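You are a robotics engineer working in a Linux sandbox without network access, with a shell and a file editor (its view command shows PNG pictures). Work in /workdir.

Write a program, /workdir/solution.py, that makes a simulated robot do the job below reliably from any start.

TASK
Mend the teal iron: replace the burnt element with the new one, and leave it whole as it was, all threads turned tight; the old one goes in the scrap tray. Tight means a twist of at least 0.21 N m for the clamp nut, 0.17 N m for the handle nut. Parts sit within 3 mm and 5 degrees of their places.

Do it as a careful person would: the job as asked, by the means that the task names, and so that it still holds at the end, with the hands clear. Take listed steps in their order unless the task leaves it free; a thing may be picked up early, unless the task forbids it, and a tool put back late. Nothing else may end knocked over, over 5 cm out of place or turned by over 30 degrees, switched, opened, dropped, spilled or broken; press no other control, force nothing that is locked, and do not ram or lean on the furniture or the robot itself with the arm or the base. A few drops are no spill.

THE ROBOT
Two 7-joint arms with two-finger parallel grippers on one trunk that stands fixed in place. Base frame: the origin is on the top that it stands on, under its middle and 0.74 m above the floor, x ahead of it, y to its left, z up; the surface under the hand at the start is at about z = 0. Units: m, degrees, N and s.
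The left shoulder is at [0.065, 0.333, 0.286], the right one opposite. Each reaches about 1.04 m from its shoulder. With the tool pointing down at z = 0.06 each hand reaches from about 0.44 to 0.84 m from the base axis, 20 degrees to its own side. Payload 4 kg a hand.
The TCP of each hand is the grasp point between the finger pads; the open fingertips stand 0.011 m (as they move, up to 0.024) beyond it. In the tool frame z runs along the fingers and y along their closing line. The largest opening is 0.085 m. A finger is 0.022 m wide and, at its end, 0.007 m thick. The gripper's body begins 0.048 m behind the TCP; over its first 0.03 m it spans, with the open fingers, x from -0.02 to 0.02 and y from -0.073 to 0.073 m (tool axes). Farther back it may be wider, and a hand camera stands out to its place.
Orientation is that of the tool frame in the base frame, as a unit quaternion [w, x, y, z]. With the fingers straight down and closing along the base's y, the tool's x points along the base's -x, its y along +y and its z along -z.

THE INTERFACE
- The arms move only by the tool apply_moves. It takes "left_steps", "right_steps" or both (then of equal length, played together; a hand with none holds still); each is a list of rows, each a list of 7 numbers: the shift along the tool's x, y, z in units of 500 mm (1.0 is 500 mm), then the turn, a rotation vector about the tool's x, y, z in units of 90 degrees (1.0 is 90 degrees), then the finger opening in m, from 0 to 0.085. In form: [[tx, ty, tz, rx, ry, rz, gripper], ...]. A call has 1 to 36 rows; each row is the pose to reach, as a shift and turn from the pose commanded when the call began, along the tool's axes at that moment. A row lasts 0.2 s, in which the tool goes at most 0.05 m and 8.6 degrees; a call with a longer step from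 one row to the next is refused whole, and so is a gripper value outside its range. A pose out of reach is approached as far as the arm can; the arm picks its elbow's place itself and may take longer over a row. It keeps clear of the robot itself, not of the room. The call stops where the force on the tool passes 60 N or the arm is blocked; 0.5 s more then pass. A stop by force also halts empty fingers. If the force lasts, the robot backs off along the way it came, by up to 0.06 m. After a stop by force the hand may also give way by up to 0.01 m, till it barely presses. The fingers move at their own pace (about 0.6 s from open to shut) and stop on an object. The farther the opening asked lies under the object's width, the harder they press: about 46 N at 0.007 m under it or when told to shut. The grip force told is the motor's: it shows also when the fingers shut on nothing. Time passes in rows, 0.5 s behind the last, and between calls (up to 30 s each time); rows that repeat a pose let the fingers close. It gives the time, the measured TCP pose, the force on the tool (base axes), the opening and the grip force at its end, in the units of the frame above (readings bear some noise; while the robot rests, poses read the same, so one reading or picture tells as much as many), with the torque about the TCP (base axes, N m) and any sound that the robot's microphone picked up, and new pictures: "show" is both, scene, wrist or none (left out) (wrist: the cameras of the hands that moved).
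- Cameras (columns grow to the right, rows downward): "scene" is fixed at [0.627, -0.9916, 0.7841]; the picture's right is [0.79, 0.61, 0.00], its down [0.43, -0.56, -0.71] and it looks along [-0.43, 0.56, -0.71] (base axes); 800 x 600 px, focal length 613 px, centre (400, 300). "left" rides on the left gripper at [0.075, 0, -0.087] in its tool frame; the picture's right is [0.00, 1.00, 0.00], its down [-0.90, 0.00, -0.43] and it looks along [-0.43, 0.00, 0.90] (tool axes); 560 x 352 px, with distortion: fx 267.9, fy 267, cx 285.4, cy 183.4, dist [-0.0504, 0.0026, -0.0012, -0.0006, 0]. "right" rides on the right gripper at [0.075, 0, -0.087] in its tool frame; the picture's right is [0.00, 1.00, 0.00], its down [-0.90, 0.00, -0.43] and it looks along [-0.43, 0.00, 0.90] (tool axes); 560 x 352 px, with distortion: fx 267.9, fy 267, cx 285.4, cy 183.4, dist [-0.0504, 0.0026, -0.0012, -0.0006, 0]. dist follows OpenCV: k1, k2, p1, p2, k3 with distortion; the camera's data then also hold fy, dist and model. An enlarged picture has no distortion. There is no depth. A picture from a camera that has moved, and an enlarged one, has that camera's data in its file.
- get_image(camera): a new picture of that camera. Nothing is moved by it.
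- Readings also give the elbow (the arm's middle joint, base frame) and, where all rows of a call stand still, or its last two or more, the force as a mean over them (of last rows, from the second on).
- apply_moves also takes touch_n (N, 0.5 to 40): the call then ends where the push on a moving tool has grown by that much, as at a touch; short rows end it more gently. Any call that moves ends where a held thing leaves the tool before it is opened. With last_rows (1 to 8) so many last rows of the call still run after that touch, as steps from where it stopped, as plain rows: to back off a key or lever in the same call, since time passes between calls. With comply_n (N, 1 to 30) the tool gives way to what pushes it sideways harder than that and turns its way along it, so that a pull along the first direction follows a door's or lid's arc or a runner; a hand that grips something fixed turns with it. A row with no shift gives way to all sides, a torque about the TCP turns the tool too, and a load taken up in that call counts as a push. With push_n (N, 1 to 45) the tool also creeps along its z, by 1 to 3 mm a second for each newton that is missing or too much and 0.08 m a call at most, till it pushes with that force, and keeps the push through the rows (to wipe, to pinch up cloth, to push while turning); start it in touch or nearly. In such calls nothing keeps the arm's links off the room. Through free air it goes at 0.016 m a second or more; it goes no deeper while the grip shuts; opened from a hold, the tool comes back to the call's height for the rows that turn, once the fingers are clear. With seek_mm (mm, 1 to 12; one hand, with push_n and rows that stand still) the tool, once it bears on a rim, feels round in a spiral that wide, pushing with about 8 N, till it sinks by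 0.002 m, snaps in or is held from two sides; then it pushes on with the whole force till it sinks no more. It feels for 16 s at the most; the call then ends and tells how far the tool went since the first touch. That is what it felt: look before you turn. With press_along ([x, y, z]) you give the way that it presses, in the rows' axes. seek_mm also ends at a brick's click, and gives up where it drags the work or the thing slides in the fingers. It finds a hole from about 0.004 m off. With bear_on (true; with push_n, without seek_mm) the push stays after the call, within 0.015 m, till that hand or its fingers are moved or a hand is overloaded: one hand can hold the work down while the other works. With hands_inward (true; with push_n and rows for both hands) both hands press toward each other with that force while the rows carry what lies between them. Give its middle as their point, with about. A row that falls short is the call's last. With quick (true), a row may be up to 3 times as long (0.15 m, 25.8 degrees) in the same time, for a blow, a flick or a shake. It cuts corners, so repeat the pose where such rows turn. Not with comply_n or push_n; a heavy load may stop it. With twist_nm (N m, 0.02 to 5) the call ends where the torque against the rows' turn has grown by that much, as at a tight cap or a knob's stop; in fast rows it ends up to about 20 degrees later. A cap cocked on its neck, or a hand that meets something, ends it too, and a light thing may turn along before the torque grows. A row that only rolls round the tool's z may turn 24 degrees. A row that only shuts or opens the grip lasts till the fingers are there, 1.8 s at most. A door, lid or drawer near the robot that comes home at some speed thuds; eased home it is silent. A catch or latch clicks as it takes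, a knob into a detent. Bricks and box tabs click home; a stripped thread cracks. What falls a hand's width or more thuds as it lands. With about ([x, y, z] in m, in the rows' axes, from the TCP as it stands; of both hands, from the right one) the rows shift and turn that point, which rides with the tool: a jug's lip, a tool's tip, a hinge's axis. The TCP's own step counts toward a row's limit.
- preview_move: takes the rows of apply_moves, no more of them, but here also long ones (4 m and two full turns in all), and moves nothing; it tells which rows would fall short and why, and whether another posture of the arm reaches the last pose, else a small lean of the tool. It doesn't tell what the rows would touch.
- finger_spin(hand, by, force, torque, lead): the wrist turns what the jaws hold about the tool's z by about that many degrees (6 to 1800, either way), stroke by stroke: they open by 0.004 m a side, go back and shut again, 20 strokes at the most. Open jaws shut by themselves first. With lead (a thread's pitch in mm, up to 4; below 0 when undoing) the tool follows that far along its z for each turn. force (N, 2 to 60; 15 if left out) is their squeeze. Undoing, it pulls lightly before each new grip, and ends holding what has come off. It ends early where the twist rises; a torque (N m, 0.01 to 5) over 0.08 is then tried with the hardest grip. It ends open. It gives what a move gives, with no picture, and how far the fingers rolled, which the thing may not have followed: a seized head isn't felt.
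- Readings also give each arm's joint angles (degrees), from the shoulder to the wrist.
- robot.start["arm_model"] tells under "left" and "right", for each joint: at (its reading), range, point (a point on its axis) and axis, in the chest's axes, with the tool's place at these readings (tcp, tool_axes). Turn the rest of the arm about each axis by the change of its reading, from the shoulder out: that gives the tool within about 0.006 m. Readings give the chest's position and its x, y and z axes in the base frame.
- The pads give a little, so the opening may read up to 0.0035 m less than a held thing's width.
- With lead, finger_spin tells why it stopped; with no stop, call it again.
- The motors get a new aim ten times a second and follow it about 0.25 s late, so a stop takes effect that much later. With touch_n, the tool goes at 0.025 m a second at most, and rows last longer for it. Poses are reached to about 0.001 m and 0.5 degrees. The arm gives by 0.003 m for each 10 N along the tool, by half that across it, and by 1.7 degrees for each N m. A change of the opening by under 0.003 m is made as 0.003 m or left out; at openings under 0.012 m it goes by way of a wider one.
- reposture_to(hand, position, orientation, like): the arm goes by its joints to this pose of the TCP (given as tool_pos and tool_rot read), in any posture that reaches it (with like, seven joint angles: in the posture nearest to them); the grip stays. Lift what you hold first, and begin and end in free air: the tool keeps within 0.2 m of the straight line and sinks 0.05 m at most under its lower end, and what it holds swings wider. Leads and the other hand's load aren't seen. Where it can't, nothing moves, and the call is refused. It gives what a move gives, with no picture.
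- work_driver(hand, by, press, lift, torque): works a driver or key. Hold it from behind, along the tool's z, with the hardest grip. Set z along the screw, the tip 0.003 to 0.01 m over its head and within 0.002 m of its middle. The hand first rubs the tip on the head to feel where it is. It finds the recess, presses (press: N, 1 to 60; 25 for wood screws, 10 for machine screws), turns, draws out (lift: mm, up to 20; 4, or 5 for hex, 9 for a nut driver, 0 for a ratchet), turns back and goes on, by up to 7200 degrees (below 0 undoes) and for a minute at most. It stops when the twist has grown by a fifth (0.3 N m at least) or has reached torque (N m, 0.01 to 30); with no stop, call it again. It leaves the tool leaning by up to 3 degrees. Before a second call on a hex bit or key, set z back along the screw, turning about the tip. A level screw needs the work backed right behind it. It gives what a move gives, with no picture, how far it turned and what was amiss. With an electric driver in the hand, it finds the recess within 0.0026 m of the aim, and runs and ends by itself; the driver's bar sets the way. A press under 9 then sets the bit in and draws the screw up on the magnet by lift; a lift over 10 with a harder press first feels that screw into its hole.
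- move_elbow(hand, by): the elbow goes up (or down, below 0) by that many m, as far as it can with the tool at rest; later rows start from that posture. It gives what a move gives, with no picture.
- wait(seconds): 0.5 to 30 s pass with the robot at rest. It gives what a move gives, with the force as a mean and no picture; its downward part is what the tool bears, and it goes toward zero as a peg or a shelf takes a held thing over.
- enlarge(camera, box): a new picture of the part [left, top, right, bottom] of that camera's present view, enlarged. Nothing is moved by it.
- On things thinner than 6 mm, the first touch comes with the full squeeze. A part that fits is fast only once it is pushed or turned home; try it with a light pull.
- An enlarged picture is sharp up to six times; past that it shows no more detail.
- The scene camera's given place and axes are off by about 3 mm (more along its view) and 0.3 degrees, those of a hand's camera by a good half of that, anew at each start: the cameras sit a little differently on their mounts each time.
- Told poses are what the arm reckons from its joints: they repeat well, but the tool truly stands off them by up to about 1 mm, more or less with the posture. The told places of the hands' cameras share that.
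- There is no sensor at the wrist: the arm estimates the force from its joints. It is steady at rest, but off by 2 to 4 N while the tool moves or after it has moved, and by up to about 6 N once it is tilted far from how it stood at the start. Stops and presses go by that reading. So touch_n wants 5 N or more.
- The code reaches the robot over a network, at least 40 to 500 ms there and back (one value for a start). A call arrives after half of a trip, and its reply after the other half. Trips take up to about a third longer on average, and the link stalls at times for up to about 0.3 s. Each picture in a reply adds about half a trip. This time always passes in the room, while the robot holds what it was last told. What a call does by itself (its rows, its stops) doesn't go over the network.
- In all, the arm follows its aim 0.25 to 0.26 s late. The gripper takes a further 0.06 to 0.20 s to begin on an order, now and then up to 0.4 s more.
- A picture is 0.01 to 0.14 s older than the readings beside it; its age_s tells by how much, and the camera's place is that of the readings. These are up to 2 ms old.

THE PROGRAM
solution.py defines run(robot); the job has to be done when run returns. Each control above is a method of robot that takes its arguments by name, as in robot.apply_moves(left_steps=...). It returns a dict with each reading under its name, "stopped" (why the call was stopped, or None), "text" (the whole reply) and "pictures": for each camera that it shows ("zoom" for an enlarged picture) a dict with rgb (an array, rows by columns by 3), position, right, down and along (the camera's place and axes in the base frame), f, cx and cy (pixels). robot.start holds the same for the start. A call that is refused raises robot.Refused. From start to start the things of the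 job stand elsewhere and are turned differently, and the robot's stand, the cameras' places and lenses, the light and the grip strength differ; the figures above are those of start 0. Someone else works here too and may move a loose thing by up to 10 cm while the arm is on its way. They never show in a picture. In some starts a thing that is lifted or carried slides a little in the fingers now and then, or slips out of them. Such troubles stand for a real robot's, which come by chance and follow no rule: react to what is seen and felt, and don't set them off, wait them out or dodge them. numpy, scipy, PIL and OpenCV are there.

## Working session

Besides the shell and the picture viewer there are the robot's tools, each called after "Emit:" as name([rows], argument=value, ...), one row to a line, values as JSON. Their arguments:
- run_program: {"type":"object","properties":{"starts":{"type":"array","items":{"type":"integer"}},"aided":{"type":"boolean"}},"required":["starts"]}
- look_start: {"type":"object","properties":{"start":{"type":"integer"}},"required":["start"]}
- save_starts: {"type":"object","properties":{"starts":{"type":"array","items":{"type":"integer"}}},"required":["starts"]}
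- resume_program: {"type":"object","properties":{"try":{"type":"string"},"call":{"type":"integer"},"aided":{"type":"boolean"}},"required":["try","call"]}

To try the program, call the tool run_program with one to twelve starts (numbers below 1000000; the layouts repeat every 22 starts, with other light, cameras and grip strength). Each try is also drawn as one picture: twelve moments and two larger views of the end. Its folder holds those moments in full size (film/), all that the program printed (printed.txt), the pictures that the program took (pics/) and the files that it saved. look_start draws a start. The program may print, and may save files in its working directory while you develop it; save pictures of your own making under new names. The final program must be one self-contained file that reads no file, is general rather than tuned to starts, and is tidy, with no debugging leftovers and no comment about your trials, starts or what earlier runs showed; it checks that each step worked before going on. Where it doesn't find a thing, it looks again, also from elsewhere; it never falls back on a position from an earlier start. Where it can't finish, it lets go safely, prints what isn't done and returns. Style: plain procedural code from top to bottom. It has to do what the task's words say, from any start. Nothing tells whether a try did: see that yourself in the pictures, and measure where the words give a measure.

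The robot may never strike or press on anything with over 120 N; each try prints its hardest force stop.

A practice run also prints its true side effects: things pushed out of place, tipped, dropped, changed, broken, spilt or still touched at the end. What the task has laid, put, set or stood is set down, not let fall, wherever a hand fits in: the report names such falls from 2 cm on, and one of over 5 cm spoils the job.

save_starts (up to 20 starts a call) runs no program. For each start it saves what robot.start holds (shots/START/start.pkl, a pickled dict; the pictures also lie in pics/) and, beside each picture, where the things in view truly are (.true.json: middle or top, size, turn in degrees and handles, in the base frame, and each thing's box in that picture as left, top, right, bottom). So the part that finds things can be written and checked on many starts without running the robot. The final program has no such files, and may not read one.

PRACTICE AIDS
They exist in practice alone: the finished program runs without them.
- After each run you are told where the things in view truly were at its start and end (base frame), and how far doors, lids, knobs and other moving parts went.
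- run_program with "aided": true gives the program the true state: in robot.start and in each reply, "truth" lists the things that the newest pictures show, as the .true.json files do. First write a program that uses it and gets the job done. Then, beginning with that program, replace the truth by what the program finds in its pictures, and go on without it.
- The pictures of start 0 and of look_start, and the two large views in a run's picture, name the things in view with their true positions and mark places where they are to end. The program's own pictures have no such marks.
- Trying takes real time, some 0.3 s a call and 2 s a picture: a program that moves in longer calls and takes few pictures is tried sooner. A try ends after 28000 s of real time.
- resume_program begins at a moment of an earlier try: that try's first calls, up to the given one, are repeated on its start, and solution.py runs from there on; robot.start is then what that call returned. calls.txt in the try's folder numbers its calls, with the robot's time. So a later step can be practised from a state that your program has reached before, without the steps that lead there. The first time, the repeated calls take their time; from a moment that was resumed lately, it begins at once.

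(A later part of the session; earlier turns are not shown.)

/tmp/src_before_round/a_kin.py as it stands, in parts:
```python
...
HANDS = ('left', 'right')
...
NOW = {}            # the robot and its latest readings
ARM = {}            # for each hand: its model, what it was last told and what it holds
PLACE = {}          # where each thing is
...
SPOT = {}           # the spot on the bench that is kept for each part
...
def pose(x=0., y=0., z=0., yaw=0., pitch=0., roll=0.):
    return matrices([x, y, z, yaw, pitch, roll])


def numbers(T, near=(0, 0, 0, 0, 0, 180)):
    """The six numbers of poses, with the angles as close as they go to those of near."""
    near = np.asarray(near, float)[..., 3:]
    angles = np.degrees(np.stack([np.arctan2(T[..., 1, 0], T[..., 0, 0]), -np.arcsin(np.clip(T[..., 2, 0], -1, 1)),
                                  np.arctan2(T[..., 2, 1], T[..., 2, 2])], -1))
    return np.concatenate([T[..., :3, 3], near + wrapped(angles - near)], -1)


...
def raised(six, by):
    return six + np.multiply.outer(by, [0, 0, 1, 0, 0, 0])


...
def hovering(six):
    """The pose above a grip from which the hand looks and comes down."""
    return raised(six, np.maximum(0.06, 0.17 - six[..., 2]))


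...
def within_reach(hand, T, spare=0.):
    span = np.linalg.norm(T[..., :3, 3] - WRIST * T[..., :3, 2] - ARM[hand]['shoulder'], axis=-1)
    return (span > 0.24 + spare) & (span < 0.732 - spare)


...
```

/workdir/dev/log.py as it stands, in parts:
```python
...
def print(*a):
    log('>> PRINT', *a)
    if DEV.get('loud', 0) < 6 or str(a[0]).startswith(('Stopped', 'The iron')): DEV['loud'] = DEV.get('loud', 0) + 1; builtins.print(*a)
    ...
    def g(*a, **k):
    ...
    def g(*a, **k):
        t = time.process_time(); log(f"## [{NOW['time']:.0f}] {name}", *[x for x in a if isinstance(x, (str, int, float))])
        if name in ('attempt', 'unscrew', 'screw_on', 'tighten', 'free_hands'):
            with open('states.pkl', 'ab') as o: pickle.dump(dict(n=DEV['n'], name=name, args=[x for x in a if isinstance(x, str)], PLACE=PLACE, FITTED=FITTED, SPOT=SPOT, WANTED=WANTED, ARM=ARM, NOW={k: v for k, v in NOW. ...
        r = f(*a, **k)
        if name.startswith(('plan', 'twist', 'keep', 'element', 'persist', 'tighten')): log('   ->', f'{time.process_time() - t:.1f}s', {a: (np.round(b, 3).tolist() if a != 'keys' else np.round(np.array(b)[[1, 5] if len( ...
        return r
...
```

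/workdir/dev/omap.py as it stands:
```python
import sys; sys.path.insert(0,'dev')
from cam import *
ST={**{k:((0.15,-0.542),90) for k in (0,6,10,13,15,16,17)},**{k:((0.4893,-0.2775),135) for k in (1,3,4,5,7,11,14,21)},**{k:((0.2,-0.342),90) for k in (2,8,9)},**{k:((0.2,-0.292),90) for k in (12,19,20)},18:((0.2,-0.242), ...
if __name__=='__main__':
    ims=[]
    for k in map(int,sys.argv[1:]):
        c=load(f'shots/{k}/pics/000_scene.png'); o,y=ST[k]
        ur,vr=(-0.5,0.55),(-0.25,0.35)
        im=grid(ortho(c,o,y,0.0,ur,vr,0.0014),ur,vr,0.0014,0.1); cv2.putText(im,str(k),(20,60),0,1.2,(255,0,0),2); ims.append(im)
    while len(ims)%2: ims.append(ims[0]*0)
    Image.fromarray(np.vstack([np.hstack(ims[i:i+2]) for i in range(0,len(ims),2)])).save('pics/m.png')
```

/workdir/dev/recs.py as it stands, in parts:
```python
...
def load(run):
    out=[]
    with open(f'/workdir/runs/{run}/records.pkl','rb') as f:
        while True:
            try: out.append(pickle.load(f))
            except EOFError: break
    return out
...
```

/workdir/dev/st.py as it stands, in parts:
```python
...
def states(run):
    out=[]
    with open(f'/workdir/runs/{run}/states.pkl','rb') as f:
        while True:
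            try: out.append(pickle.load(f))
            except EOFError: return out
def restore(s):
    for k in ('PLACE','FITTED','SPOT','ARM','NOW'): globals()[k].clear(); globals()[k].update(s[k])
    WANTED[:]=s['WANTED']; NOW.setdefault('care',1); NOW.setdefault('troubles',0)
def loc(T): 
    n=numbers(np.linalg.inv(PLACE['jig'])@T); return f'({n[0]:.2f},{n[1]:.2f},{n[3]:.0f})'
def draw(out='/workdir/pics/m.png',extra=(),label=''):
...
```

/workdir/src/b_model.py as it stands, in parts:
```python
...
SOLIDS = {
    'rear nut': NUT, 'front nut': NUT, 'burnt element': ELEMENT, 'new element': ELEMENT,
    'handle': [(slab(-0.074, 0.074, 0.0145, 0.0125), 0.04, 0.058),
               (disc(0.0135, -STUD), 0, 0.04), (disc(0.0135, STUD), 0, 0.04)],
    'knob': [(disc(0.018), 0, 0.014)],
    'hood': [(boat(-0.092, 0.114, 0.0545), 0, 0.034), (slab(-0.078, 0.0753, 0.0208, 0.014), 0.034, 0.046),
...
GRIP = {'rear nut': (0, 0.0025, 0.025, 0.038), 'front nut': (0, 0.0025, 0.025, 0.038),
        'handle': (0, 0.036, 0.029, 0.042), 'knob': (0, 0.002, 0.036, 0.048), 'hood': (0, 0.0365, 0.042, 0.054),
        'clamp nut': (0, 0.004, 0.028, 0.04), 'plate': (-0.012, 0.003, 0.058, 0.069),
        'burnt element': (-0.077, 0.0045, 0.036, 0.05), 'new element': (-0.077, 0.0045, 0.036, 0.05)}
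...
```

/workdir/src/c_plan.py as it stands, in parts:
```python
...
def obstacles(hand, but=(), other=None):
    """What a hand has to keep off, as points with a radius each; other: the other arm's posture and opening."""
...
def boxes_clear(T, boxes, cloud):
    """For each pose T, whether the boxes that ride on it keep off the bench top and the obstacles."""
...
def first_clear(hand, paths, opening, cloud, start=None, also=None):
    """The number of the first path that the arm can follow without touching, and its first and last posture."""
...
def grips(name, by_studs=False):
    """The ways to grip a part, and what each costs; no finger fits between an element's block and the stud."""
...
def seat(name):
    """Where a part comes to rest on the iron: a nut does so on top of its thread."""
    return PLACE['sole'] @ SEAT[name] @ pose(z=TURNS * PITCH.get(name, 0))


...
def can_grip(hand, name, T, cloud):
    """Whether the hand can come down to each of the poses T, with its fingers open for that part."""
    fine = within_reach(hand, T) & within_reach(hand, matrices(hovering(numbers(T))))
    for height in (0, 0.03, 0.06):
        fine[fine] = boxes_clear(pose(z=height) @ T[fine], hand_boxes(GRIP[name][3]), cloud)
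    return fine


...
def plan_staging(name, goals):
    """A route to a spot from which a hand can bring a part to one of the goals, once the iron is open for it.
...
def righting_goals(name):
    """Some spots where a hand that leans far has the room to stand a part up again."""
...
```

```bash
cd /workdir; cat dev/st.py; cat dev/ed.py; cat dev/log.py | head -120; ls runs/046_start58 | head; grep -n "##\|PRINT" runs/046_start58/log.txt | tail -30
```

```text
import re,sys,time,json,pickle
sys.path.insert(0,'/workdir/dev')
for f in ('a_kin','b_model','c_plan','d_move','e_see','f_job'): exec(compile(open(f'/workdir/src/{f}.py').read(),f,'exec'))
np.set_printoptions(precision=3,suppress=True,linewidth=200)
def states(run):
    out=[]
    with open(f'/workdir/runs/{run}/states.pkl','rb') as f:
        while True:
            try: out.append(pickle.load(f))
            except EOFError: return out
def restore(s):
    for k in ('PLACE','FITTED','SPOT','ARM','NOW'): globals()[k].clear(); globals()[k].update(s[k])
    WANTED[:]=s['WANTED']; NOW.setdefault('care',1); NOW.setdefault('troubles',0)
def loc(T): 
    n=numbers(np.linalg.inv(PLACE['jig'])@T); return f'({n[0]:.2f},{n[1]:.2f},{n[3]:.0f})'
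def draw(out='/workdir/pics/m.png',extra=(),label=''):
    im=np.full((380,560,3),255,np.uint8); J=np.linalg.inv(PLACE['jig'])
    def dots(P,c):
        for u,v,z in moved(J,P):
            if z<0.3: cv2.circle(im,(int(280+u*620),int(250-v*620)),1,c,-1)
    for n,T in PLACE.items(): dots(moved(T,SKIN[n]),(0,0,0) if n in('kits','backdrop','leaflet') else (0,0,255) if n=='tray' else (0,160,0) if 'element' in n else (150,150,150))
    for n,T in SPOT.items(): dots(moved(T,SKIN[n]),(255,0,0))
    dots(TRUNK,(200,0,200))
    for P in extra: dots(P,(0,140,255))
    for h in HANDS: dots(at_height(disc(0.046,*column(h)[0,:2]),0),(200,0,200))
    cv2.line(im,(0,int(250+0.18*620)),(560,int(250+0.18*620)),(0,0,0)); cv2.putText(im,str(label),(10,30),0,1,(0,0,255),2)
    if out: cv2.imwrite(out,im)
    return im
A,B,C,D,E,F=['/workdir/src/'+n for n in ('a_kin.py','b_model.py','c_plan.py','d_move.py','e_see.py','f_job.py')]
def sub(path, old, new, count=1):
    s=open(path).read(); assert old in s, (path, old[:60]); open(path,'w').write(s.replace(old,new,count))
def cut(path, start, end, new=''):
    s=open(path).read(); a=s.index(start); b=s.index(end,a) if end else len(s); open(path,'w').write(s[:a]+new+s[b:])

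# ---- development logging
import pickle, time, traceback, builtins
np.set_printoptions(precision=4, suppress=True, linewidth=220)
DEV = dict(n=0, pic=0, truth={}, ctx=[])
def log(*a):
    with open('log.txt', 'a') as f: builtins.print(*a, file=f)
def print(*a):
    log('>> PRINT', *a)
    if DEV.get('loud', 0) < 6 or str(a[0]).startswith(('Stopped', 'The iron')): DEV['loud'] = DEV.get('loud', 0) + 1; builtins.print(*a)
_command = command
def command(control, **k):
    try: r = _command(control, **k)
    except NOW['robot'].Refused as e: log('REFUSED', control, e); raise
    DEV['n'] += 1
    if control not in ('enlarge', 'get_image'):
        h = k.get('hand') or ('left' if 'left_steps' in k else 'right')
        ks = {a: (np.round(b).tolist() if a == 'like' else b) for a, b in k.items() if 'steps' not in a and a not in ('hand', 'position', 'orientation', 'press_along')}
        extra = [l for l in r['text'].split('\n') if not l.startswith(('left_', 'right_', 'time', 'chest', 'stop', 'truth', 'left joints', 'right joints'))]
        s = numbers(tool(h))
        log(f"{DEV['n']} [{NOW['time']:.0f}] {h[0]} {control[:5]}{len(k.get(h + '_steps', []))} {ks or ''} p{NOW[h + '_tool_pos']} a{s[3:].round(1).tolist()} F{NOW[h + '_wrist_force']} T{NOW[h + '_ft_torque'][2]} w{NOW[h + '_gripper_width']} q{[round(x) for x in NOW[h + '_joint angles']]} {(r['stopped'] or '').replace('the force on the tool changed by as much as was asked', 'TOUCH').split('; the commanded')[0][11:130]} {str(extra or '')[:300]}")
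    return r
_snapshot = snapshot
def snapshot(*a, **k):
    view = _snapshot(*a, **k); DEV['pic'] += 1
    kind, name = DEV['ctx'][-1] if DEV['ctx'] else ('none', '')
    rec = dict(kind=kind, name=name, view={k: v for k, v in view.items() if k in ('camera', 'pose', 'f', 'centre', 'size')}, png=cv2.imencode('.png', view['rgb'][..., ::-1])[1].tobytes(), n=DEV['n'], time=NOW['time'],
               place=dict(PLACE), fitted=set(FITTED), truth=NOW.get('truth'), tools={h: tool(h) for h in HANDS}, widths={h: NOW[h + '_gripper_width'] for h in HANDS},
               joints={h: joints(h) for h in HANDS}, holds={h: (ARM[h]['part'], ARM[h]['hold']) for h in HANDS}, shifts={h: ARM[h]['shift'].copy() for h in HANDS})
    with open('records.pkl', 'ab') as f: pickle.dump(rec, f)
    return view
TN = {'rear nut': ('handle nut', 0, .007), 'front nut': ('handle nut', 0, .007), 'handle': ('iron handle', 0, .029), 'knob': ('heat knob', 0, .007), 'hood': ('iron hood', .004, .023),
      'clamp nut': ('clamp nut', 0, .0065), 'plate': ('pressure plate', .0105, .0055), 'burnt element': ('burnt element', .0025, .0115), 'new element': ('new element', .0025, .0115),
      'sole': ('soleplate', .011, .07), 'tray': ('scrap tray', 0, .004), 'leaflet': ('leaflet', 0, .133)}
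def versus(name, T):
    n, du, dz = TN[name]; c = [t for t in NOW.get('truth') or [] if t['name'] == n]; p = moved(T, np.array([[du, 0, dz]]))[0]
    if not c: return ''
    t = min(c, key=lambda t: np.linalg.norm(t.get('centre', t.get('top')) - p))
    return 'err %s yaw %.1f tilt %s' % (((p - t.get('centre', t.get('top'))) * 1000).round(1), 0 if name in ROUND else wrapped(2 * (numbers(T)[3] - t['yaw'] - 90 * (name == 'tray'))) / 2, t.get('tilt'))
def six(T): return numbers(T, (0,) * 6).round(4)
def seeing(fn, result=None):
    f = globals()[fn]
    def g(*a, **k):
        name = a[0] if a and a[0] in TN else ARM[a[0]]['part'] if fn == 'check_hold' else 'burnt element' if fn == 'element_clings' else 'leaflet' if fn == 'find_leaflet' else 'sole'
        before = PLACE.get(name); DEV['ctx'].append((fn, name)); DEV['scores'] = []; t = time.process_time()
        try: r = f(*a, **k)
        finally: DEV['ctx'].pop()
        T = r if isinstance(r, np.ndarray) else PLACE[name]
        log(f"@@ {fn} {name} #{DEV['pic']} {time.process_time() - t:.0f}s", '' if T is r else r, 'scores', DEV['scores'][-12:], six(T), '' if before is None else 'moved %.1f' % (1000 * apart(before, T)), versus(name, T),
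            *(['sole', versus('sole', PLACE['sole'])] if fn == 'sighted' and name not in ROUND and at_home(name) else []), *([ARM[a[0]]['shift'] * 1000] if fn == 'calibrate' else []))
        return r
    globals()[fn] = g
_rolled_over = rolled_over
def rolled_over(*a):
    r = _rolled_over(*a); log('   ways', DEV['pic'], np.round([f[0] for f in r], 2).tolist()); return r
for _n in ('examine', 'sighted', 'check_hold', 'element_clings', 'locate', 'find_iron', 'find_leaflet', 'calibrate'): seeing(_n)
_best_fit = best_fit
def best_fit(*a):
    r = _best_fit(*a); DEV['scores'].append(round(float(r[0]), 2)); return r
def traced(name):
    f = globals()[name]
    def g(*a, **k):
        t = time.process_time(); log(f"## [{NOW['time']:.0f}] {name}", *[x for x in a if isinstance(x, (str, int, float))])
        if name in ('attempt', 'unscrew', 'screw_on', 'tighten', 'free_hands'):
            with open('states.pkl', 'ab') as o: pickle.dump(dict(n=DEV['n'], name=name, args=[x for x in a if isinstance(x, str)], PLACE=PLACE, FITTED=FITTED, SPOT=SPOT, WANTED=WANTED, ARM=ARM, NOW={k: v for k, v in NOW.items() if k not in ('robot', 'pictures')}), o)
        r = f(*a, **k)
        if name.startswith(('plan', 'twist', 'keep', 'element', 'persist', 'tighten')): log('   ->', f'{time.process_time() - t:.1f}s', {a: (np.round(b, 3).tolist() if a != 'keys' else np.round(np.array(b)[[1, 5] if len(b) > 6 else [0]], 3).tolist()) for a, b in r.items() if a in ('keys', 'lean', 'cost')} if isinstance(r, dict) else r)
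        return r
    globals()[name] = g
for _n in ('bring', 'attempt', 'plan_route', 'unscrew', 'screw_on', 'undo', 'tighten', 'press_knob', 'come_to_nut', 'part_plate', 'pull_knob', 'slide_on', 'lay_down', 'free_hands', 'keep_spots', 'lift', 'approach'): traced(_n)
_run = run
def run(robot):
    pickle.dump({k: v for k, v in robot.start.items()}, open('start.pkl', 'wb'))
    try: _run(robot)
    except Exception: log(traceback.format_exc()); builtins.print(traceback.format_exc()[-600:])
log.txt
pics
printed.txt
records.pkl
solution.py
states.pkl
133:## [2313] free_hands
140:## [2325] plan_route new element iron
142:## [2325] attempt new element
147:## [2354] approach new element
154:## [2368] lift new element
158:## [2380] slide_on new element right
167:## [2400] bring plate iron
168:## [2400] plan_route plate iron
170:## [2400] attempt plate
174:## [2412] approach plate
181:## [2427] lift plate
185:## [2436] slide_on plate right
191:## [2452] screw_on clamp nut
192:## [2452] bring clamp nut iron
193:## [2452] plan_route clamp nut iron
195:## [2452] attempt clamp nut
200:## [2461] approach clamp nut
207:## [2475] lift clamp nut
210:>> PRINT Trying again, as the clamp nut has slipped out of the fingers.
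211:## [2482] free_hands
234:## [2547] plan_route clamp nut iron
236:## [2547] plan_route clamp nut iron
238:## [2547] attempt hood
239:## [2547] approach hood
247:## [2596] lift hood
252:## [2602] lay_down hood right
258:## [2610] plan_route clamp nut iron
260:## [2610] plan_route clamp nut iron
262:## [2610] attempt hood
263:## [2610] approach hood
```

```bash
cd /workdir; cat dev/offline.py; cat dev/tumble.py
```

```text
exec(open('/workdir/dev/st.py').read())
from omap import ST
def setup(k,rng=None):
    s=pickle.load(open(f'/workdir/shots/{k}/start.pkl','rb')); NOW.clear(); NOW.update(s); NOW['jitter']=0; NOW.update(backward=False,care=1,troubles=0); PLACE.clear(); SPOT.clear(); WANTED.clear(); FITTED.clear()
    T={}
    for kk in [k]+[j for j in range(100,120) if j%22==k]:
      for c in ('scene','left','right'):
        for t in json.load(open(f'/workdir/shots/{kk}/pics/000_{c}.true.json'))['things']:
            if t['name']=='leaflet' and np.linalg.norm(np.array(t['centre'][:2])-ST[k][0])>0.45: continue
            T[t['name']]=t
    nz=lambda s=0.001:pose(*rng.normal(0,s,2),0,rng.normal(0,300*s)) if rng else np.eye(4)
    PLACE['jig']=PLACE['sole']=PLACE['kits']=PLACE['backdrop']=pose(*ST[k][0],0,ST[k][1])@nz()
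    for n in list(SEAT)[:-1]: PLACE[n]=PLACE['sole']@SEAT[n]; FITTED.add(n)
    t=T['new element']; PLACE['new element']=pose(*t['centre'][:2],0,t['yaw'])@pose(-0.002)@nz()
    t=T.get('scrap tray',dict(top=(PLACE['jig']@pose(-0.22,0.0))[:3,3],yaw=ST[k][1])); PLACE['tray']=pose(*t.get('top',t.get('centre'))[:2],0,t['yaw']+90)@nz()
    t=T.get('leaflet'); PLACE['leaflet']=(PLACE['jig']@pose(-0.03,0.33) if t is None else pose(*t['centre'][:2],0,t['yaw']))@nz(0.004)
    for h in HANDS:
        ARM[h]=read_arm(s,h); ARM[h].update(opening=WIDE,hold=None,told=numbers(forward(h,joints(h)[None])[0][0]))
    for h in HANDS: ARM[h]['rest']=rest_posture(h)
    for h in HANDS: put(h,ARM[h]['rest'])
def put(h,q): NOW[h+'_joint angles']=np.degrees(q); ARM[h]['told']=numbers(forward(h,q[None])[0][0])
def swing(h,q,*a): put(h,q)
def glide(h,keys,*a,opening=None,**k):
    q=joints(h)[None]
    for T in matrices(divided(np.array([[ARM[h]['told'],*keys]]))[0]): q=inverse(h,T[None],q,3)[0]
    NOW[h+'_joint angles']=np.degrees(q[0]); ARM[h]['told']=np.array(keys[-1])
    if opening is not None: ARM[h]['opening']=opening
def free_pose(name,T):
    P=moved(T,SKIN[name]); Q=np.concatenate([moved(U,SKIN[n]) for n,U in PLACE.items() if n!=name]+[TRUNK,moved(PLACE['tray'],at_height(filling(SOLIDS['tray'][0][0],0.01),0))]+[at_height(filling(disc(0.05,*column(h)[0,:2]),0.01),0) for h in HANDS])
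    return cKDTree(Q[Q[:,2]<0.07,:2]).query(P[:,:2])[0].min()>0.008 and moved(np.linalg.inv(PLACE['jig']),P)[:,1].min()>BENCH_EDGE
TROUBLE=dict(move=0,tumble=0)
def attempt(name,r):
    h=r['hand']
    if over_iron(name,r['goal']): begin(dict(r,posture=r['last'],keys=r['keys'][6:]),GRIP[name][3])
    if 'helper' in r:
        p=r['helper']; begin(p,p['opening']); glide(p['hand'],p['keys'][1:]); begin(r,GRIP[name][3],False); glide(h,r['keys'][1:3]); glide(p['hand'],p['keys'][::-1]); rest(p['hand']); out.append(f'<hold {p["hand"][0]}>')
    else: begin(r,GRIP[name][3])
    if name not in FITTED and RNG.random()<TROUBLE['move'] and upright(PLACE[name]) and not any('MOVED' in o for o in out):
        for _ in range(200):
            a,d=RNG.uniform(0,6.3),RNG.uniform(0.05,0.1); T=pose(d*np.cos(a),d*np.sin(a),-PLACE[name][2,3])@PLACE[name]@pose(yaw=RNG.uniform(-20,20))
            if free_pose(name,T): PLACE[name]=T; out.append(f'MOVED {name}{loc(T)}'); return
    if name=='handle' and name not in FITTED and RNG.random()<TROUBLE['tumble'] and not any('TUMBLE' in o for o in out):
        for _ in range(200):
            roll=RNG.choice([90,-90]*4+[180]); T=PLACE[name]@pose(*RNG.normal(0,0.02,2),0,RNG.normal(0,15))@lying(name,roll)
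            if free_pose(name,T): PLACE[name]=T; out.append(f'TUMBLE {roll}{loc(T)}'); return
    glide(h,r['keys'][1+2*('helper' in r):]); PLACE[name]=r['goal']; (FITTED.add if over_iron(name,r['goal']) else FITTED.discard)(name); name in FITTED and SPOT.pop(name,0)
    k=np.array(r['keys']); out.append(f"{name[:7]}:{h[0]} l{-k[1,4]:.0f} t{k[5,3]-k[1,3]:.0f}"+('' if name in FITTED else loc(r['goal'])))
def strokes(name,way):
    r=persistently(plan_strokes,name,way); h=r['hand']; keys=np.r_[r['keys'],round_nut(name,r['spins'],r['lean'])]; begin(r,GRIP[name][3]); glide(h,np.r_[keys,keys[::-1]]); out.append(f"[{name[:5]} {h[0]} l{-keys[1,4]:.0f} s{abs(keys[-1,3]-keys[1,3]):.0f}]")
def undo(name,turns): strokes(name,1); PLACE[name]=seat(name)
def tighten(name): strokes(name,-1); return True
def job():
    t0=time.time(); make_room(); out.append(f'spots {time.time()-t0:.0f}s'); parts=list(SEAT)[:7]
    for name in parts: unscrew(name) if name in PITCH else bring(name,'bench')
    bring('burnt element','tray')
    for name in ['new element']+parts[::-1]: screw_on(name) if name in PITCH else bring(name,'iron')
    for h in HANDS: rest(h)
if __name__=='__main__':
  seed=int(sys.argv[1]); TROUBLE.update(move=float(sys.argv[2]),tumble=float(sys.argv[3]))
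  for k in map(int,sys.argv[4:]):
    RNG=np.random.default_rng(seed*100+k); setup(k,RNG); out=[]; t0=time.time()
    try: job()
    except Trouble as e:
        draw(f'/tmp/plan{k:02d}_{seed}.png',label=k); pickle.dump(dict(PLACE=PLACE,FITTED=FITTED,SPOT=SPOT,NOW=NOW,ARM=ARM,WANTED=WANTED),open(f'/tmp/st{k}_{seed}.pkl','wb')); out.append('FAILED '+str(e))
    open(f'/tmp/off{k}.txt','w').write(' '.join(out)); print(k,f'{time.time()-t0:.0f}s',' '.join(o for o in out if o.startswith(('MOVED','TUMBLE','FAIL','new','spots','handle')) ),flush=True)

# ---- experiment: let the handle fall over as it is parked, and go on without stopping
_lay_down = lay_down
def lay_down(name, hand, goal):
    if name == 'handle' and not DEV.get('tumbled'):
        DEV['tumbled'] = True
        for side in np.random.default_rng().permutation([1, -1]):
            keys = [raised(goal, 0.03), raised(goal, 0.025) + [0, 0, 0, 0, 0, 28 * side]]
            if first_clear(hand, [[ARM[hand]['told'], *keys]], 0.06, obstacles(hand, [name]), joints(hand)):
                break
        else: keys = [raised(goal, 0.03), raised(goal, 0.03) + [0, 0, 0, 0, 0, 20 * side]]
        glide(hand, keys); follow_hand(hand); ARM[hand]['hold'] = None; set_fingers(hand, 0.075); command('wait', seconds=1)
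        raise Dropped('TEST: let fall')
    return _lay_down(name, hand, goal)
```

```bash
cd /workdir; cat > /tmp/p1.py <<'EOF'
exec(open('/workdir/dev/st.py').read())
S=states('046_start58')
print([(i,s['name'],s['args']) for i,s in enumerate(S)][-6:])
restore(S[-2]); draw()
name='clamp nut'
print(numbers(PLACE[name],(0,)*6), loc(PLACE[name]))
for n in PLACE: print(n,loc(PLACE[n]))
for spin in (0,90,45,90):
    PLACE[name]=PLACE[name]@pose(yaw=spin)
    holds,_=grips(name)
    for hand in HANDS:
        cloud=obstacles(hand,[name]); t=time.time()
        fine=can_grip(hand,name,PLACE[name]@holds,cloud)
        a=numbers(PLACE[name]@holds[fine],ARM[hand]['told'])
        ok=[first_clear(hand,[[hovering(x),x]],GRIP[name][3],cloud) is not None for x in a]
        print(spin,hand,fine.sum(),sum(ok),a[:,3:].round().tolist(),ok,time.time()-t)
EOF
python /tmp/p1.py
```

```text
[(4, 'attempt', ['plate']), (5, 'screw_on', ['clamp nut']), (6, 'attempt', ['clamp nut']), (7, 'free_hands', []), (8, 'attempt', ['hood']), (9, 'attempt', ['hood'])]
[   0.252   -0.239    0.013   45.047    0.    -180.   ] (0.20,0.14,-90)
sole (0.00,0.00,0)
jig (0.00,-0.00,0)
kits (0.00,-0.00,0)
backdrop (0.00,-0.00,0)
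leaflet (-0.10,0.32,12)
tray (-0.21,0.01,-99)
new element (0.00,0.00,0)
plate (0.00,0.00,0)
clamp nut (0.20,0.14,-90)
front nut (-0.15,0.16,-0)
handle (-0.00,-0.13,-0)
knob (-0.31,0.14,-135)
rear nut (0.25,-0.00,-135)
burnt element (-0.21,0.01,-99)
hood (0.06,0.16,-0)
0 left 5 4 [[135.0, 45.0, 180.0], [135.0, 30.0, 180.0], [-45.0, -60.0, 180.0], [-45.0, -45.0, 180.0], [-45.0, -30.0, 180.0]] [True, True, False, True, True] 0.2053511142730713
0 right 3 1 [[135.0, 45.0, 180.0], [-45.0, -60.0, 180.0], [-45.0, -45.0, 180.0]] [True, False, False] 0.10623025894165039
90 left 0 0 [] [] 0.0042629241943359375
90 right 0 0 [] [] 0.0040357112884521484
45 left 0 0 [] [] 0.004331350326538086
45 right 0 0 [] [] 0.004129886627197266
90 left 4 4 [[-90.0, -60.0, 180.0], [-90.0, -45.0, 180.0], [-90.0, -30.0, 180.0], [90.0, 30.0, 180.0]] [True, True, True, True] 0.09579086303710938
90 right 4 4 [[-90.0, -60.0, 180.0], [-90.0, -45.0, 180.0], [-90.0, -30.0, 180.0], [90.0, 30.0, 180.0]] [True, True, True, True] 0.09758543968200684
```

View /workdir/pics/m.png

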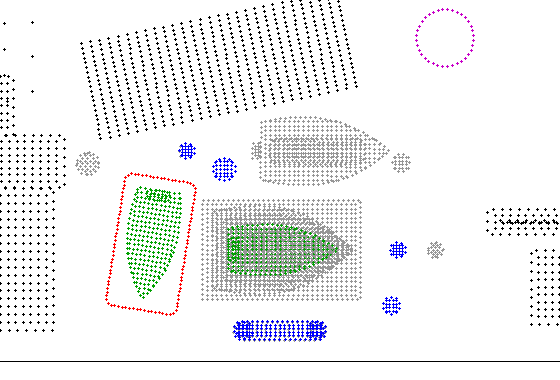

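```bash
cd /workdir; cat > /tmp/p2.py <<'EOF'
exec(open('/workdir/dev/st.py').read())
S=states('046_start58')
restore(S[-2]); 
name='clamp nut'
t=time.time(); goals=righting_goals(name); print(len(goals),time.time()-t,[loc(g) for g in goals])
_pm=plan_move
def plan_move(n,g):
    t=time.time(); r=_pm(n,g); print('  plan_move from',loc(PLACE[n]),'roll',numbers(PLACE[n],(0,)*6)[5].round(),'to',len(g),loc(g[0]),bool(r),f'{time.time()-t:.1f}s',flush=True); return r
print(bool(plan_move(name,goals)))
t=time.time(); r=plan_staging(name,goals); print(bool(r),time.time()-t)
EOF
timeout 500 python /tmp/p2.py
```

```text
29 0.458388090133667 ['(0.18,-0.09,0)', '(0.23,0.08,0)', '(0.27,-0.08,0)', '(-0.10,0.18,0)', '(0.26,0.13,0)', '(0.12,-0.14,0)', '(0.24,0.18,0)', '(-0.14,-0.13,0)', '(0.20,0.23,0)', '(0.29,0.10,0)', '(0.16,-0.15,0)', '(0.28,0.17,0)', '(0.32,-0.08,0)', '(0.24,0.22,0)', '(0.16,0.25,0)', '(0.32,0.15,0)', '(0.31,0.20,0)', '(-0.21,-0.15,0)', '(0.32,-0.03,0)', '(0.29,0.04,0)', '(-0.30,0.09,0)', '(-0.26,-0.14,0)', '(0.30,0.24,0)', '(0.18,0.09,0)', '(0.22,-0.10,0)', '(0.22,-0.05,0)', '(0.17,0.04,0)', '(0.25,-0.13,0)', '(0.30,-0.12,0)']
  plan_move from (0.20,0.14,-90) roll -180.0 to 29 (0.18,-0.09,0) False 0.1s
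False
False 47.61130666732788
```

```bash
cd /workdir; for f in runs/04[12]_*/log.txt; do grep -B1 '^   -> ' $f | grep -A1 '^## ' | paste - - - | awk -v f=$f '{t=0; for(i=1;i<=NF;i++) if($i=="->") t=$(i+1)+0; if (t>8) print f,$3,$4,$5,t}'; done; cat /tmp/offline.txt | cut -c1-150 | sort -k2 -n -r | head -20
```

```text
runs/041_start48/log.txt keep_spots -> 8.5s 8.5
runs/041_start52/log.txt keep_spots -> 52.6s 52.6
runs/041_start52/log.txt keep_spots -> 72.7s 72.7
runs/041_start53/log.txt keep_spots -> 51.8s 51.8
runs/041_start53/log.txt keep_spots -> 43.6s 43.6
runs/041_start54/log.txt keep_spots -> 9.7s 9.7
runs/041_start57/log.txt keep_spots -> 26.7s 26.7
runs/041_start57/log.txt keep_spots -> 20.5s 20.5
runs/041_start63/log.txt keep_spots -> 45.2s 45.2
runs/041_start64/log.txt keep_spots -> 54.4s 54.4
runs/042_start62/log.txt keep_spots -> 21.5s 21.5
runs/042_start65/log.txt plan_route handle bench 134.5
runs/042_start66/log.txt keep_spots -> 8.3s 8.3
seed 13: 9 177s MOVED new element(0.27,-0.08,8) spots 168s handle:l l12 t0(-0.02,-0.13,0) new ele:r l24 t-8 handle:l l12 t0
seed 13: 8 100s new ele:l l-0 t118(0.21,0.06,80) spots 82s handle:l l5 t-30(0.33,-0.07,-30) new ele:r l24 t-80 MOVED knob(0.00,-0.16,-8) handle:l l-0 
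seed 13: 7 18s spots 5s handle:r l-0 t0(0.00,-0.13,0) new ele:r l12 t169 MOVED clamp nut(0.19,-0.16,13) handle:r l-0 t0
seed 13: 6 57s spots 38s handle:r l-0 t0(-0.23,-0.10,0) new ele:l l-13 t202(0.25,-0.07,0) new ele:r l30 t0 handle:r l-0 t0 MOVED front nut(-0.24,0.20,
seed 13: 5 14s spots 5s handle:r l-0 t0(0.00,-0.13,0) new ele:r l12 t252 handle:r l-0 t0 MOVED front nut(0.15,0.16,-1)
seed 13: 4 17s spots 6s handle:r l-0 t0(0.00,-0.13,0) new ele:r l12 t202 MOVED clamp nut(0.12,-0.15,-5) handle:r l-0 t0
seed 13: 3 14s spots 5s handle:r l-0 t0(0.03,0.13,0) MOVED new element(0.24,-0.04,148) new ele:r l-18 t-148 handle:r l-0 t0
seed 13: 21 20s spots 6s handle:r l-0 t0(-0.04,-0.13,0) new ele:r l12 t178 handle:r l-0 t0
seed 13: 20 45s spots 26s handle:l l-0 t0(0.14,0.13,0) new ele:r l30 t-77 MOVED clamp nut(0.26,0.08,-51) handle:l l-0 t0
seed 13: 2 79s spots 62s handle:l l5 t0(0.22,0.13,0) new ele:r l22 t-70 MOVED hood(0.25,-0.08,3) handle:l l5 t0
seed 13: 19 63s spots 28s handle:l l-0 t60(0.17,-0.07,60) new ele:r l-30 t-90 handle:l l-0 t-60 MOVED rear nut(-0.17,0.05,37)
seed 13: 18 40s spots 18s handle:l l-0 t60(0.18,-0.07,60) new ele:r l-44 t-93 handle:l l-0 t-60
seed 13: 17 722s spots 7s handle:r l-0 t0(-0.23,0.17,0) new ele:r l-24 t11 MOVED hood(0.08,0.17,11) FAILED the hood has no way to the iron
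seed 13: 16 47s MOVED new element(0.35,-0.10,-66) new ele:r l-26 t46(-0.14,0.15,-20) spots 34s handle:r l-0 t-30(-0.01,0.16,-30) new ele:r l12 t20 han
seed 13: 15 1660s spots 7s handle:r l-0 t0(0.00,-0.13,0) MOVED new element(0.31,-0.03,109) FAILED the new element has no way to the iron
seed 13: 14 22s spots 6s handle:r l-0 t0(0.00,-0.13,0) MOVED new element(0.33,-0.08,78) new ele:r l12 t-78 handle:r l-0 t0
seed 13: 13 468s new ele:l l-13 t44(0.25,-0.07,0) spots 24s handle:r l-0 t0(0.00,-0.13,0) new ele:r l30 t0 MOVED plate(0.07,0.16,-17) FAILED the plate
seed 13: 12 60s new ele:l l-0 t-20(0.20,0.06,100) spots 41s handle:l l-0 t0(0.15,0.19,0) new ele:r l30 t-100 MOVED hood(0.27,-0.07,19) handle:l l-5 t0
seed 13: 11 14s spots 5s handle:r l-0 t0(0.00,-0.13,0) MOVED new element(0.28,-0.11,-163) new ele:r l12 t163 handle:r l-0 t0
seed 13: 10 22s MOVED new element(0.29,-0.13,-17) spots 14s handle:r l-0 t0(-0.24,0.21,0) new ele:r l44 t17 handle:r l-0 t0
```

```bash
cd /workdir; python - <<'EOF'
import cv2,numpy as np
a=[cv2.imread(f'/tmp/plan{k}.png') for k in ('21_11','13_13','15_13','17_13')]
cv2.imwrite('pics/m.png',np.vstack([np.hstack(a[:2]),np.hstack(a[2:])]))
EOF
cat > /tmp/p3.py <<'EOF'
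exec(open('/workdir/dev/st.py').read())
for k,name in (('21_11','plate'),('13_13','plate'),('15_13','new element'),('17_13','hood')):
    restore(pickle.load(open(f'/tmp/st{k}.pkl','rb')))
    print(k,name,numbers(PLACE[name])[:4])
    for care in (1,0.35):
      NOW['care']=care
      holds,_=grips(name)
      for hand in HANDS:
        cloud=obstacles(hand,[name]); t=time.time()
        T=PLACE[name]@holds
        fine=can_grip(hand,name,T,cloud)
        a=numbers(T[fine],ARM[hand]['told'])
        ok=[first_clear(hand,[[hovering(x),x]],GRIP[name][3],cloud) is not None for x in a]
        print('  ',care,hand,'reach',within_reach(hand,T).sum(),'fine',fine.sum(),'arm',sum(ok),'blockers',[n for n in PLACE if n!=name and can_grip(hand,name,T,obstacles(hand,[name,n])).sum()>fine.sum()])
EOF
python /tmp/p3.py
```

```text
21_11 plate [  0.35   -0.366   0.    135.659]
   1 left reach 18 fine 0 arm 0 blockers ['leaflet']
   1 right reach 42 fine 0 arm 0 blockers ['leaflet']
   0.35 left reach 18 fine 0 arm 0 blockers ['leaflet']
   0.35 right reach 42 fine 0 arm 0 blockers ['leaflet']
13_13 plate [-0.006 -0.468  0.    72.561]
   1 left reach 12 fine 2 arm 0 blockers []
   1 right reach 12 fine 0 arm 0 blockers ['leaflet']
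   0.35 left reach 12 fine 2 arm 0 blockers []
   0.35 right reach 12 fine 10 arm 10 blockers ['leaflet']
15_13 new element [   0.18    -0.231    0.    -160.654]
   1 left reach 31 fine 19 arm 17 blockers ['kits']
   1 right reach 24 fine 14 arm 12 blockers ['kits']
   0.35 left reach 31 fine 28 arm 26 blockers []
   0.35 right reach 24 fine 23 arm 21 blockers []
17_13 hood [ -0.019  -0.464   0.    100.166]
   1 left reach 12 fine 3 arm 0 blockers []
   1 right reach 12 fine 12 arm 12 blockers []
   0.35 left reach 12 fine 3 arm 0 blockers []
   0.35 right reach 12 fine 12 arm 12 blockers []
```

View /workdir/pics/m.png

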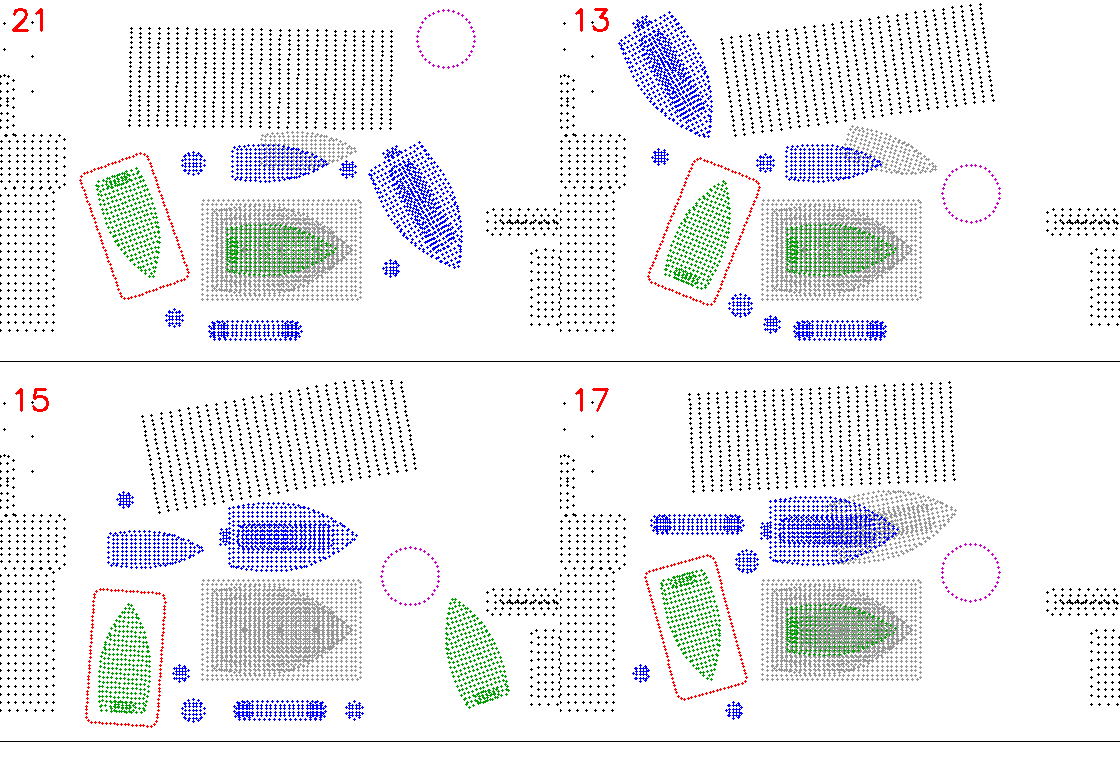

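```bash
cd /workdir; cat > /tmp/p4.py <<'EOF'
exec(open('/workdir/dev/st.py').read())
k,name=sys.argv[1:3]
restore(pickle.load(open(f'/tmp/st{k}.pkl','rb')))
NOW['care']=float(sys.argv[3])
hand='right'
holds,_=grips(name); cloud=obstacles(hand,[name]); T=PLACE[name]@holds
fine=can_grip(hand,name,T,cloud)
a=numbers(T[fine],ARM[hand]['told'])
body = np.array([[[*outline.min(0), bottom], [*outline.max(0), top]] for outline, bottom, top in SOLIDS[name]])
for x,h in zip(a,holds[fine]):
    print(x[3:].round(),[first_clear(hand,[[hovering(x),x,raised(x,z)]],GRIP[name][3],cloud) is not None for z in (0.035,0.1,0.146)], 'goal', can_grip(hand,name,(seat(name)@h)[None],cloud), can_grip(hand,name,(SPOT[name]@h)[None],cloud))
print([boxes_clear((pose(z=z)@PLACE[name])[None], body + [[-0.004], [0.004]], cloud)[0] for z in (0.035,0.047,0.1,0.146)])
for n in PLACE:
    if n!=name and boxes_clear((pose(z=0.15)@PLACE[name])[None], body + [[-0.004], [0.004]], obstacles(hand,[name,n]))[0]: print('without',n)
EOF
python /tmp/p4.py 17_13 hood 1; python /tmp/p4.py 13_13 plate 0.35
```

```text
[-260.  -20.  180.] [True, True, True] goal [ True] [ True]
[-260.  -20.  183.] [True, True, True] goal [ True] [ True]
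[-260.  -20.  177.] [True, True, True] goal [ True] [ True]
[-260.  -30.  180.] [True, True, True] goal [False] [ True]
[-260.  -30.  183.] [True, True, True] goal [False] [ True]
[-260.  -30.  177.] [True, True, True] goal [False] [ True]
[-80.  20. 180.] [True, True, True] goal [ True] [ True]
[-80.  20. 183.] [True, True, True] goal [ True] [ True]
[-80.  20. 177.] [True, True, True] goal [ True] [ True]
[-80.  30. 180.] [True, True, True] goal [False] [ True]
[-80.  30. 183.] [True, True, True] goal [False] [ True]
[-80.  30. 177.] [True, True, True] goal [False] [ True]
[np.False_, np.False_, np.False_, np.False_]
[433. -20. 180.] [True, True, True] goal [False] [ True]
[433. -20. 183.] [True, True, True] goal [False] [ True]
[433. -20. 177.] [True, True, True] goal [False] [ True]
[433. -30. 180.] [True, True, True] goal [False] [ True]
[433. -30. 183.] [True, True, True] goal [False] [ True]
[253.  20. 180.] [True, True, True] goal [False] [ True]
[253.  20. 183.] [True, True, True] goal [False] [ True]
[253.  20. 177.] [True, True, True] goal [False] [ True]
[253.  30. 180.] [True, True, True] goal [False] [ True]
[253.  30. 177.] [True, True, True] goal [False] [ True]
[np.False_, np.False_, np.False_, np.False_]
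```

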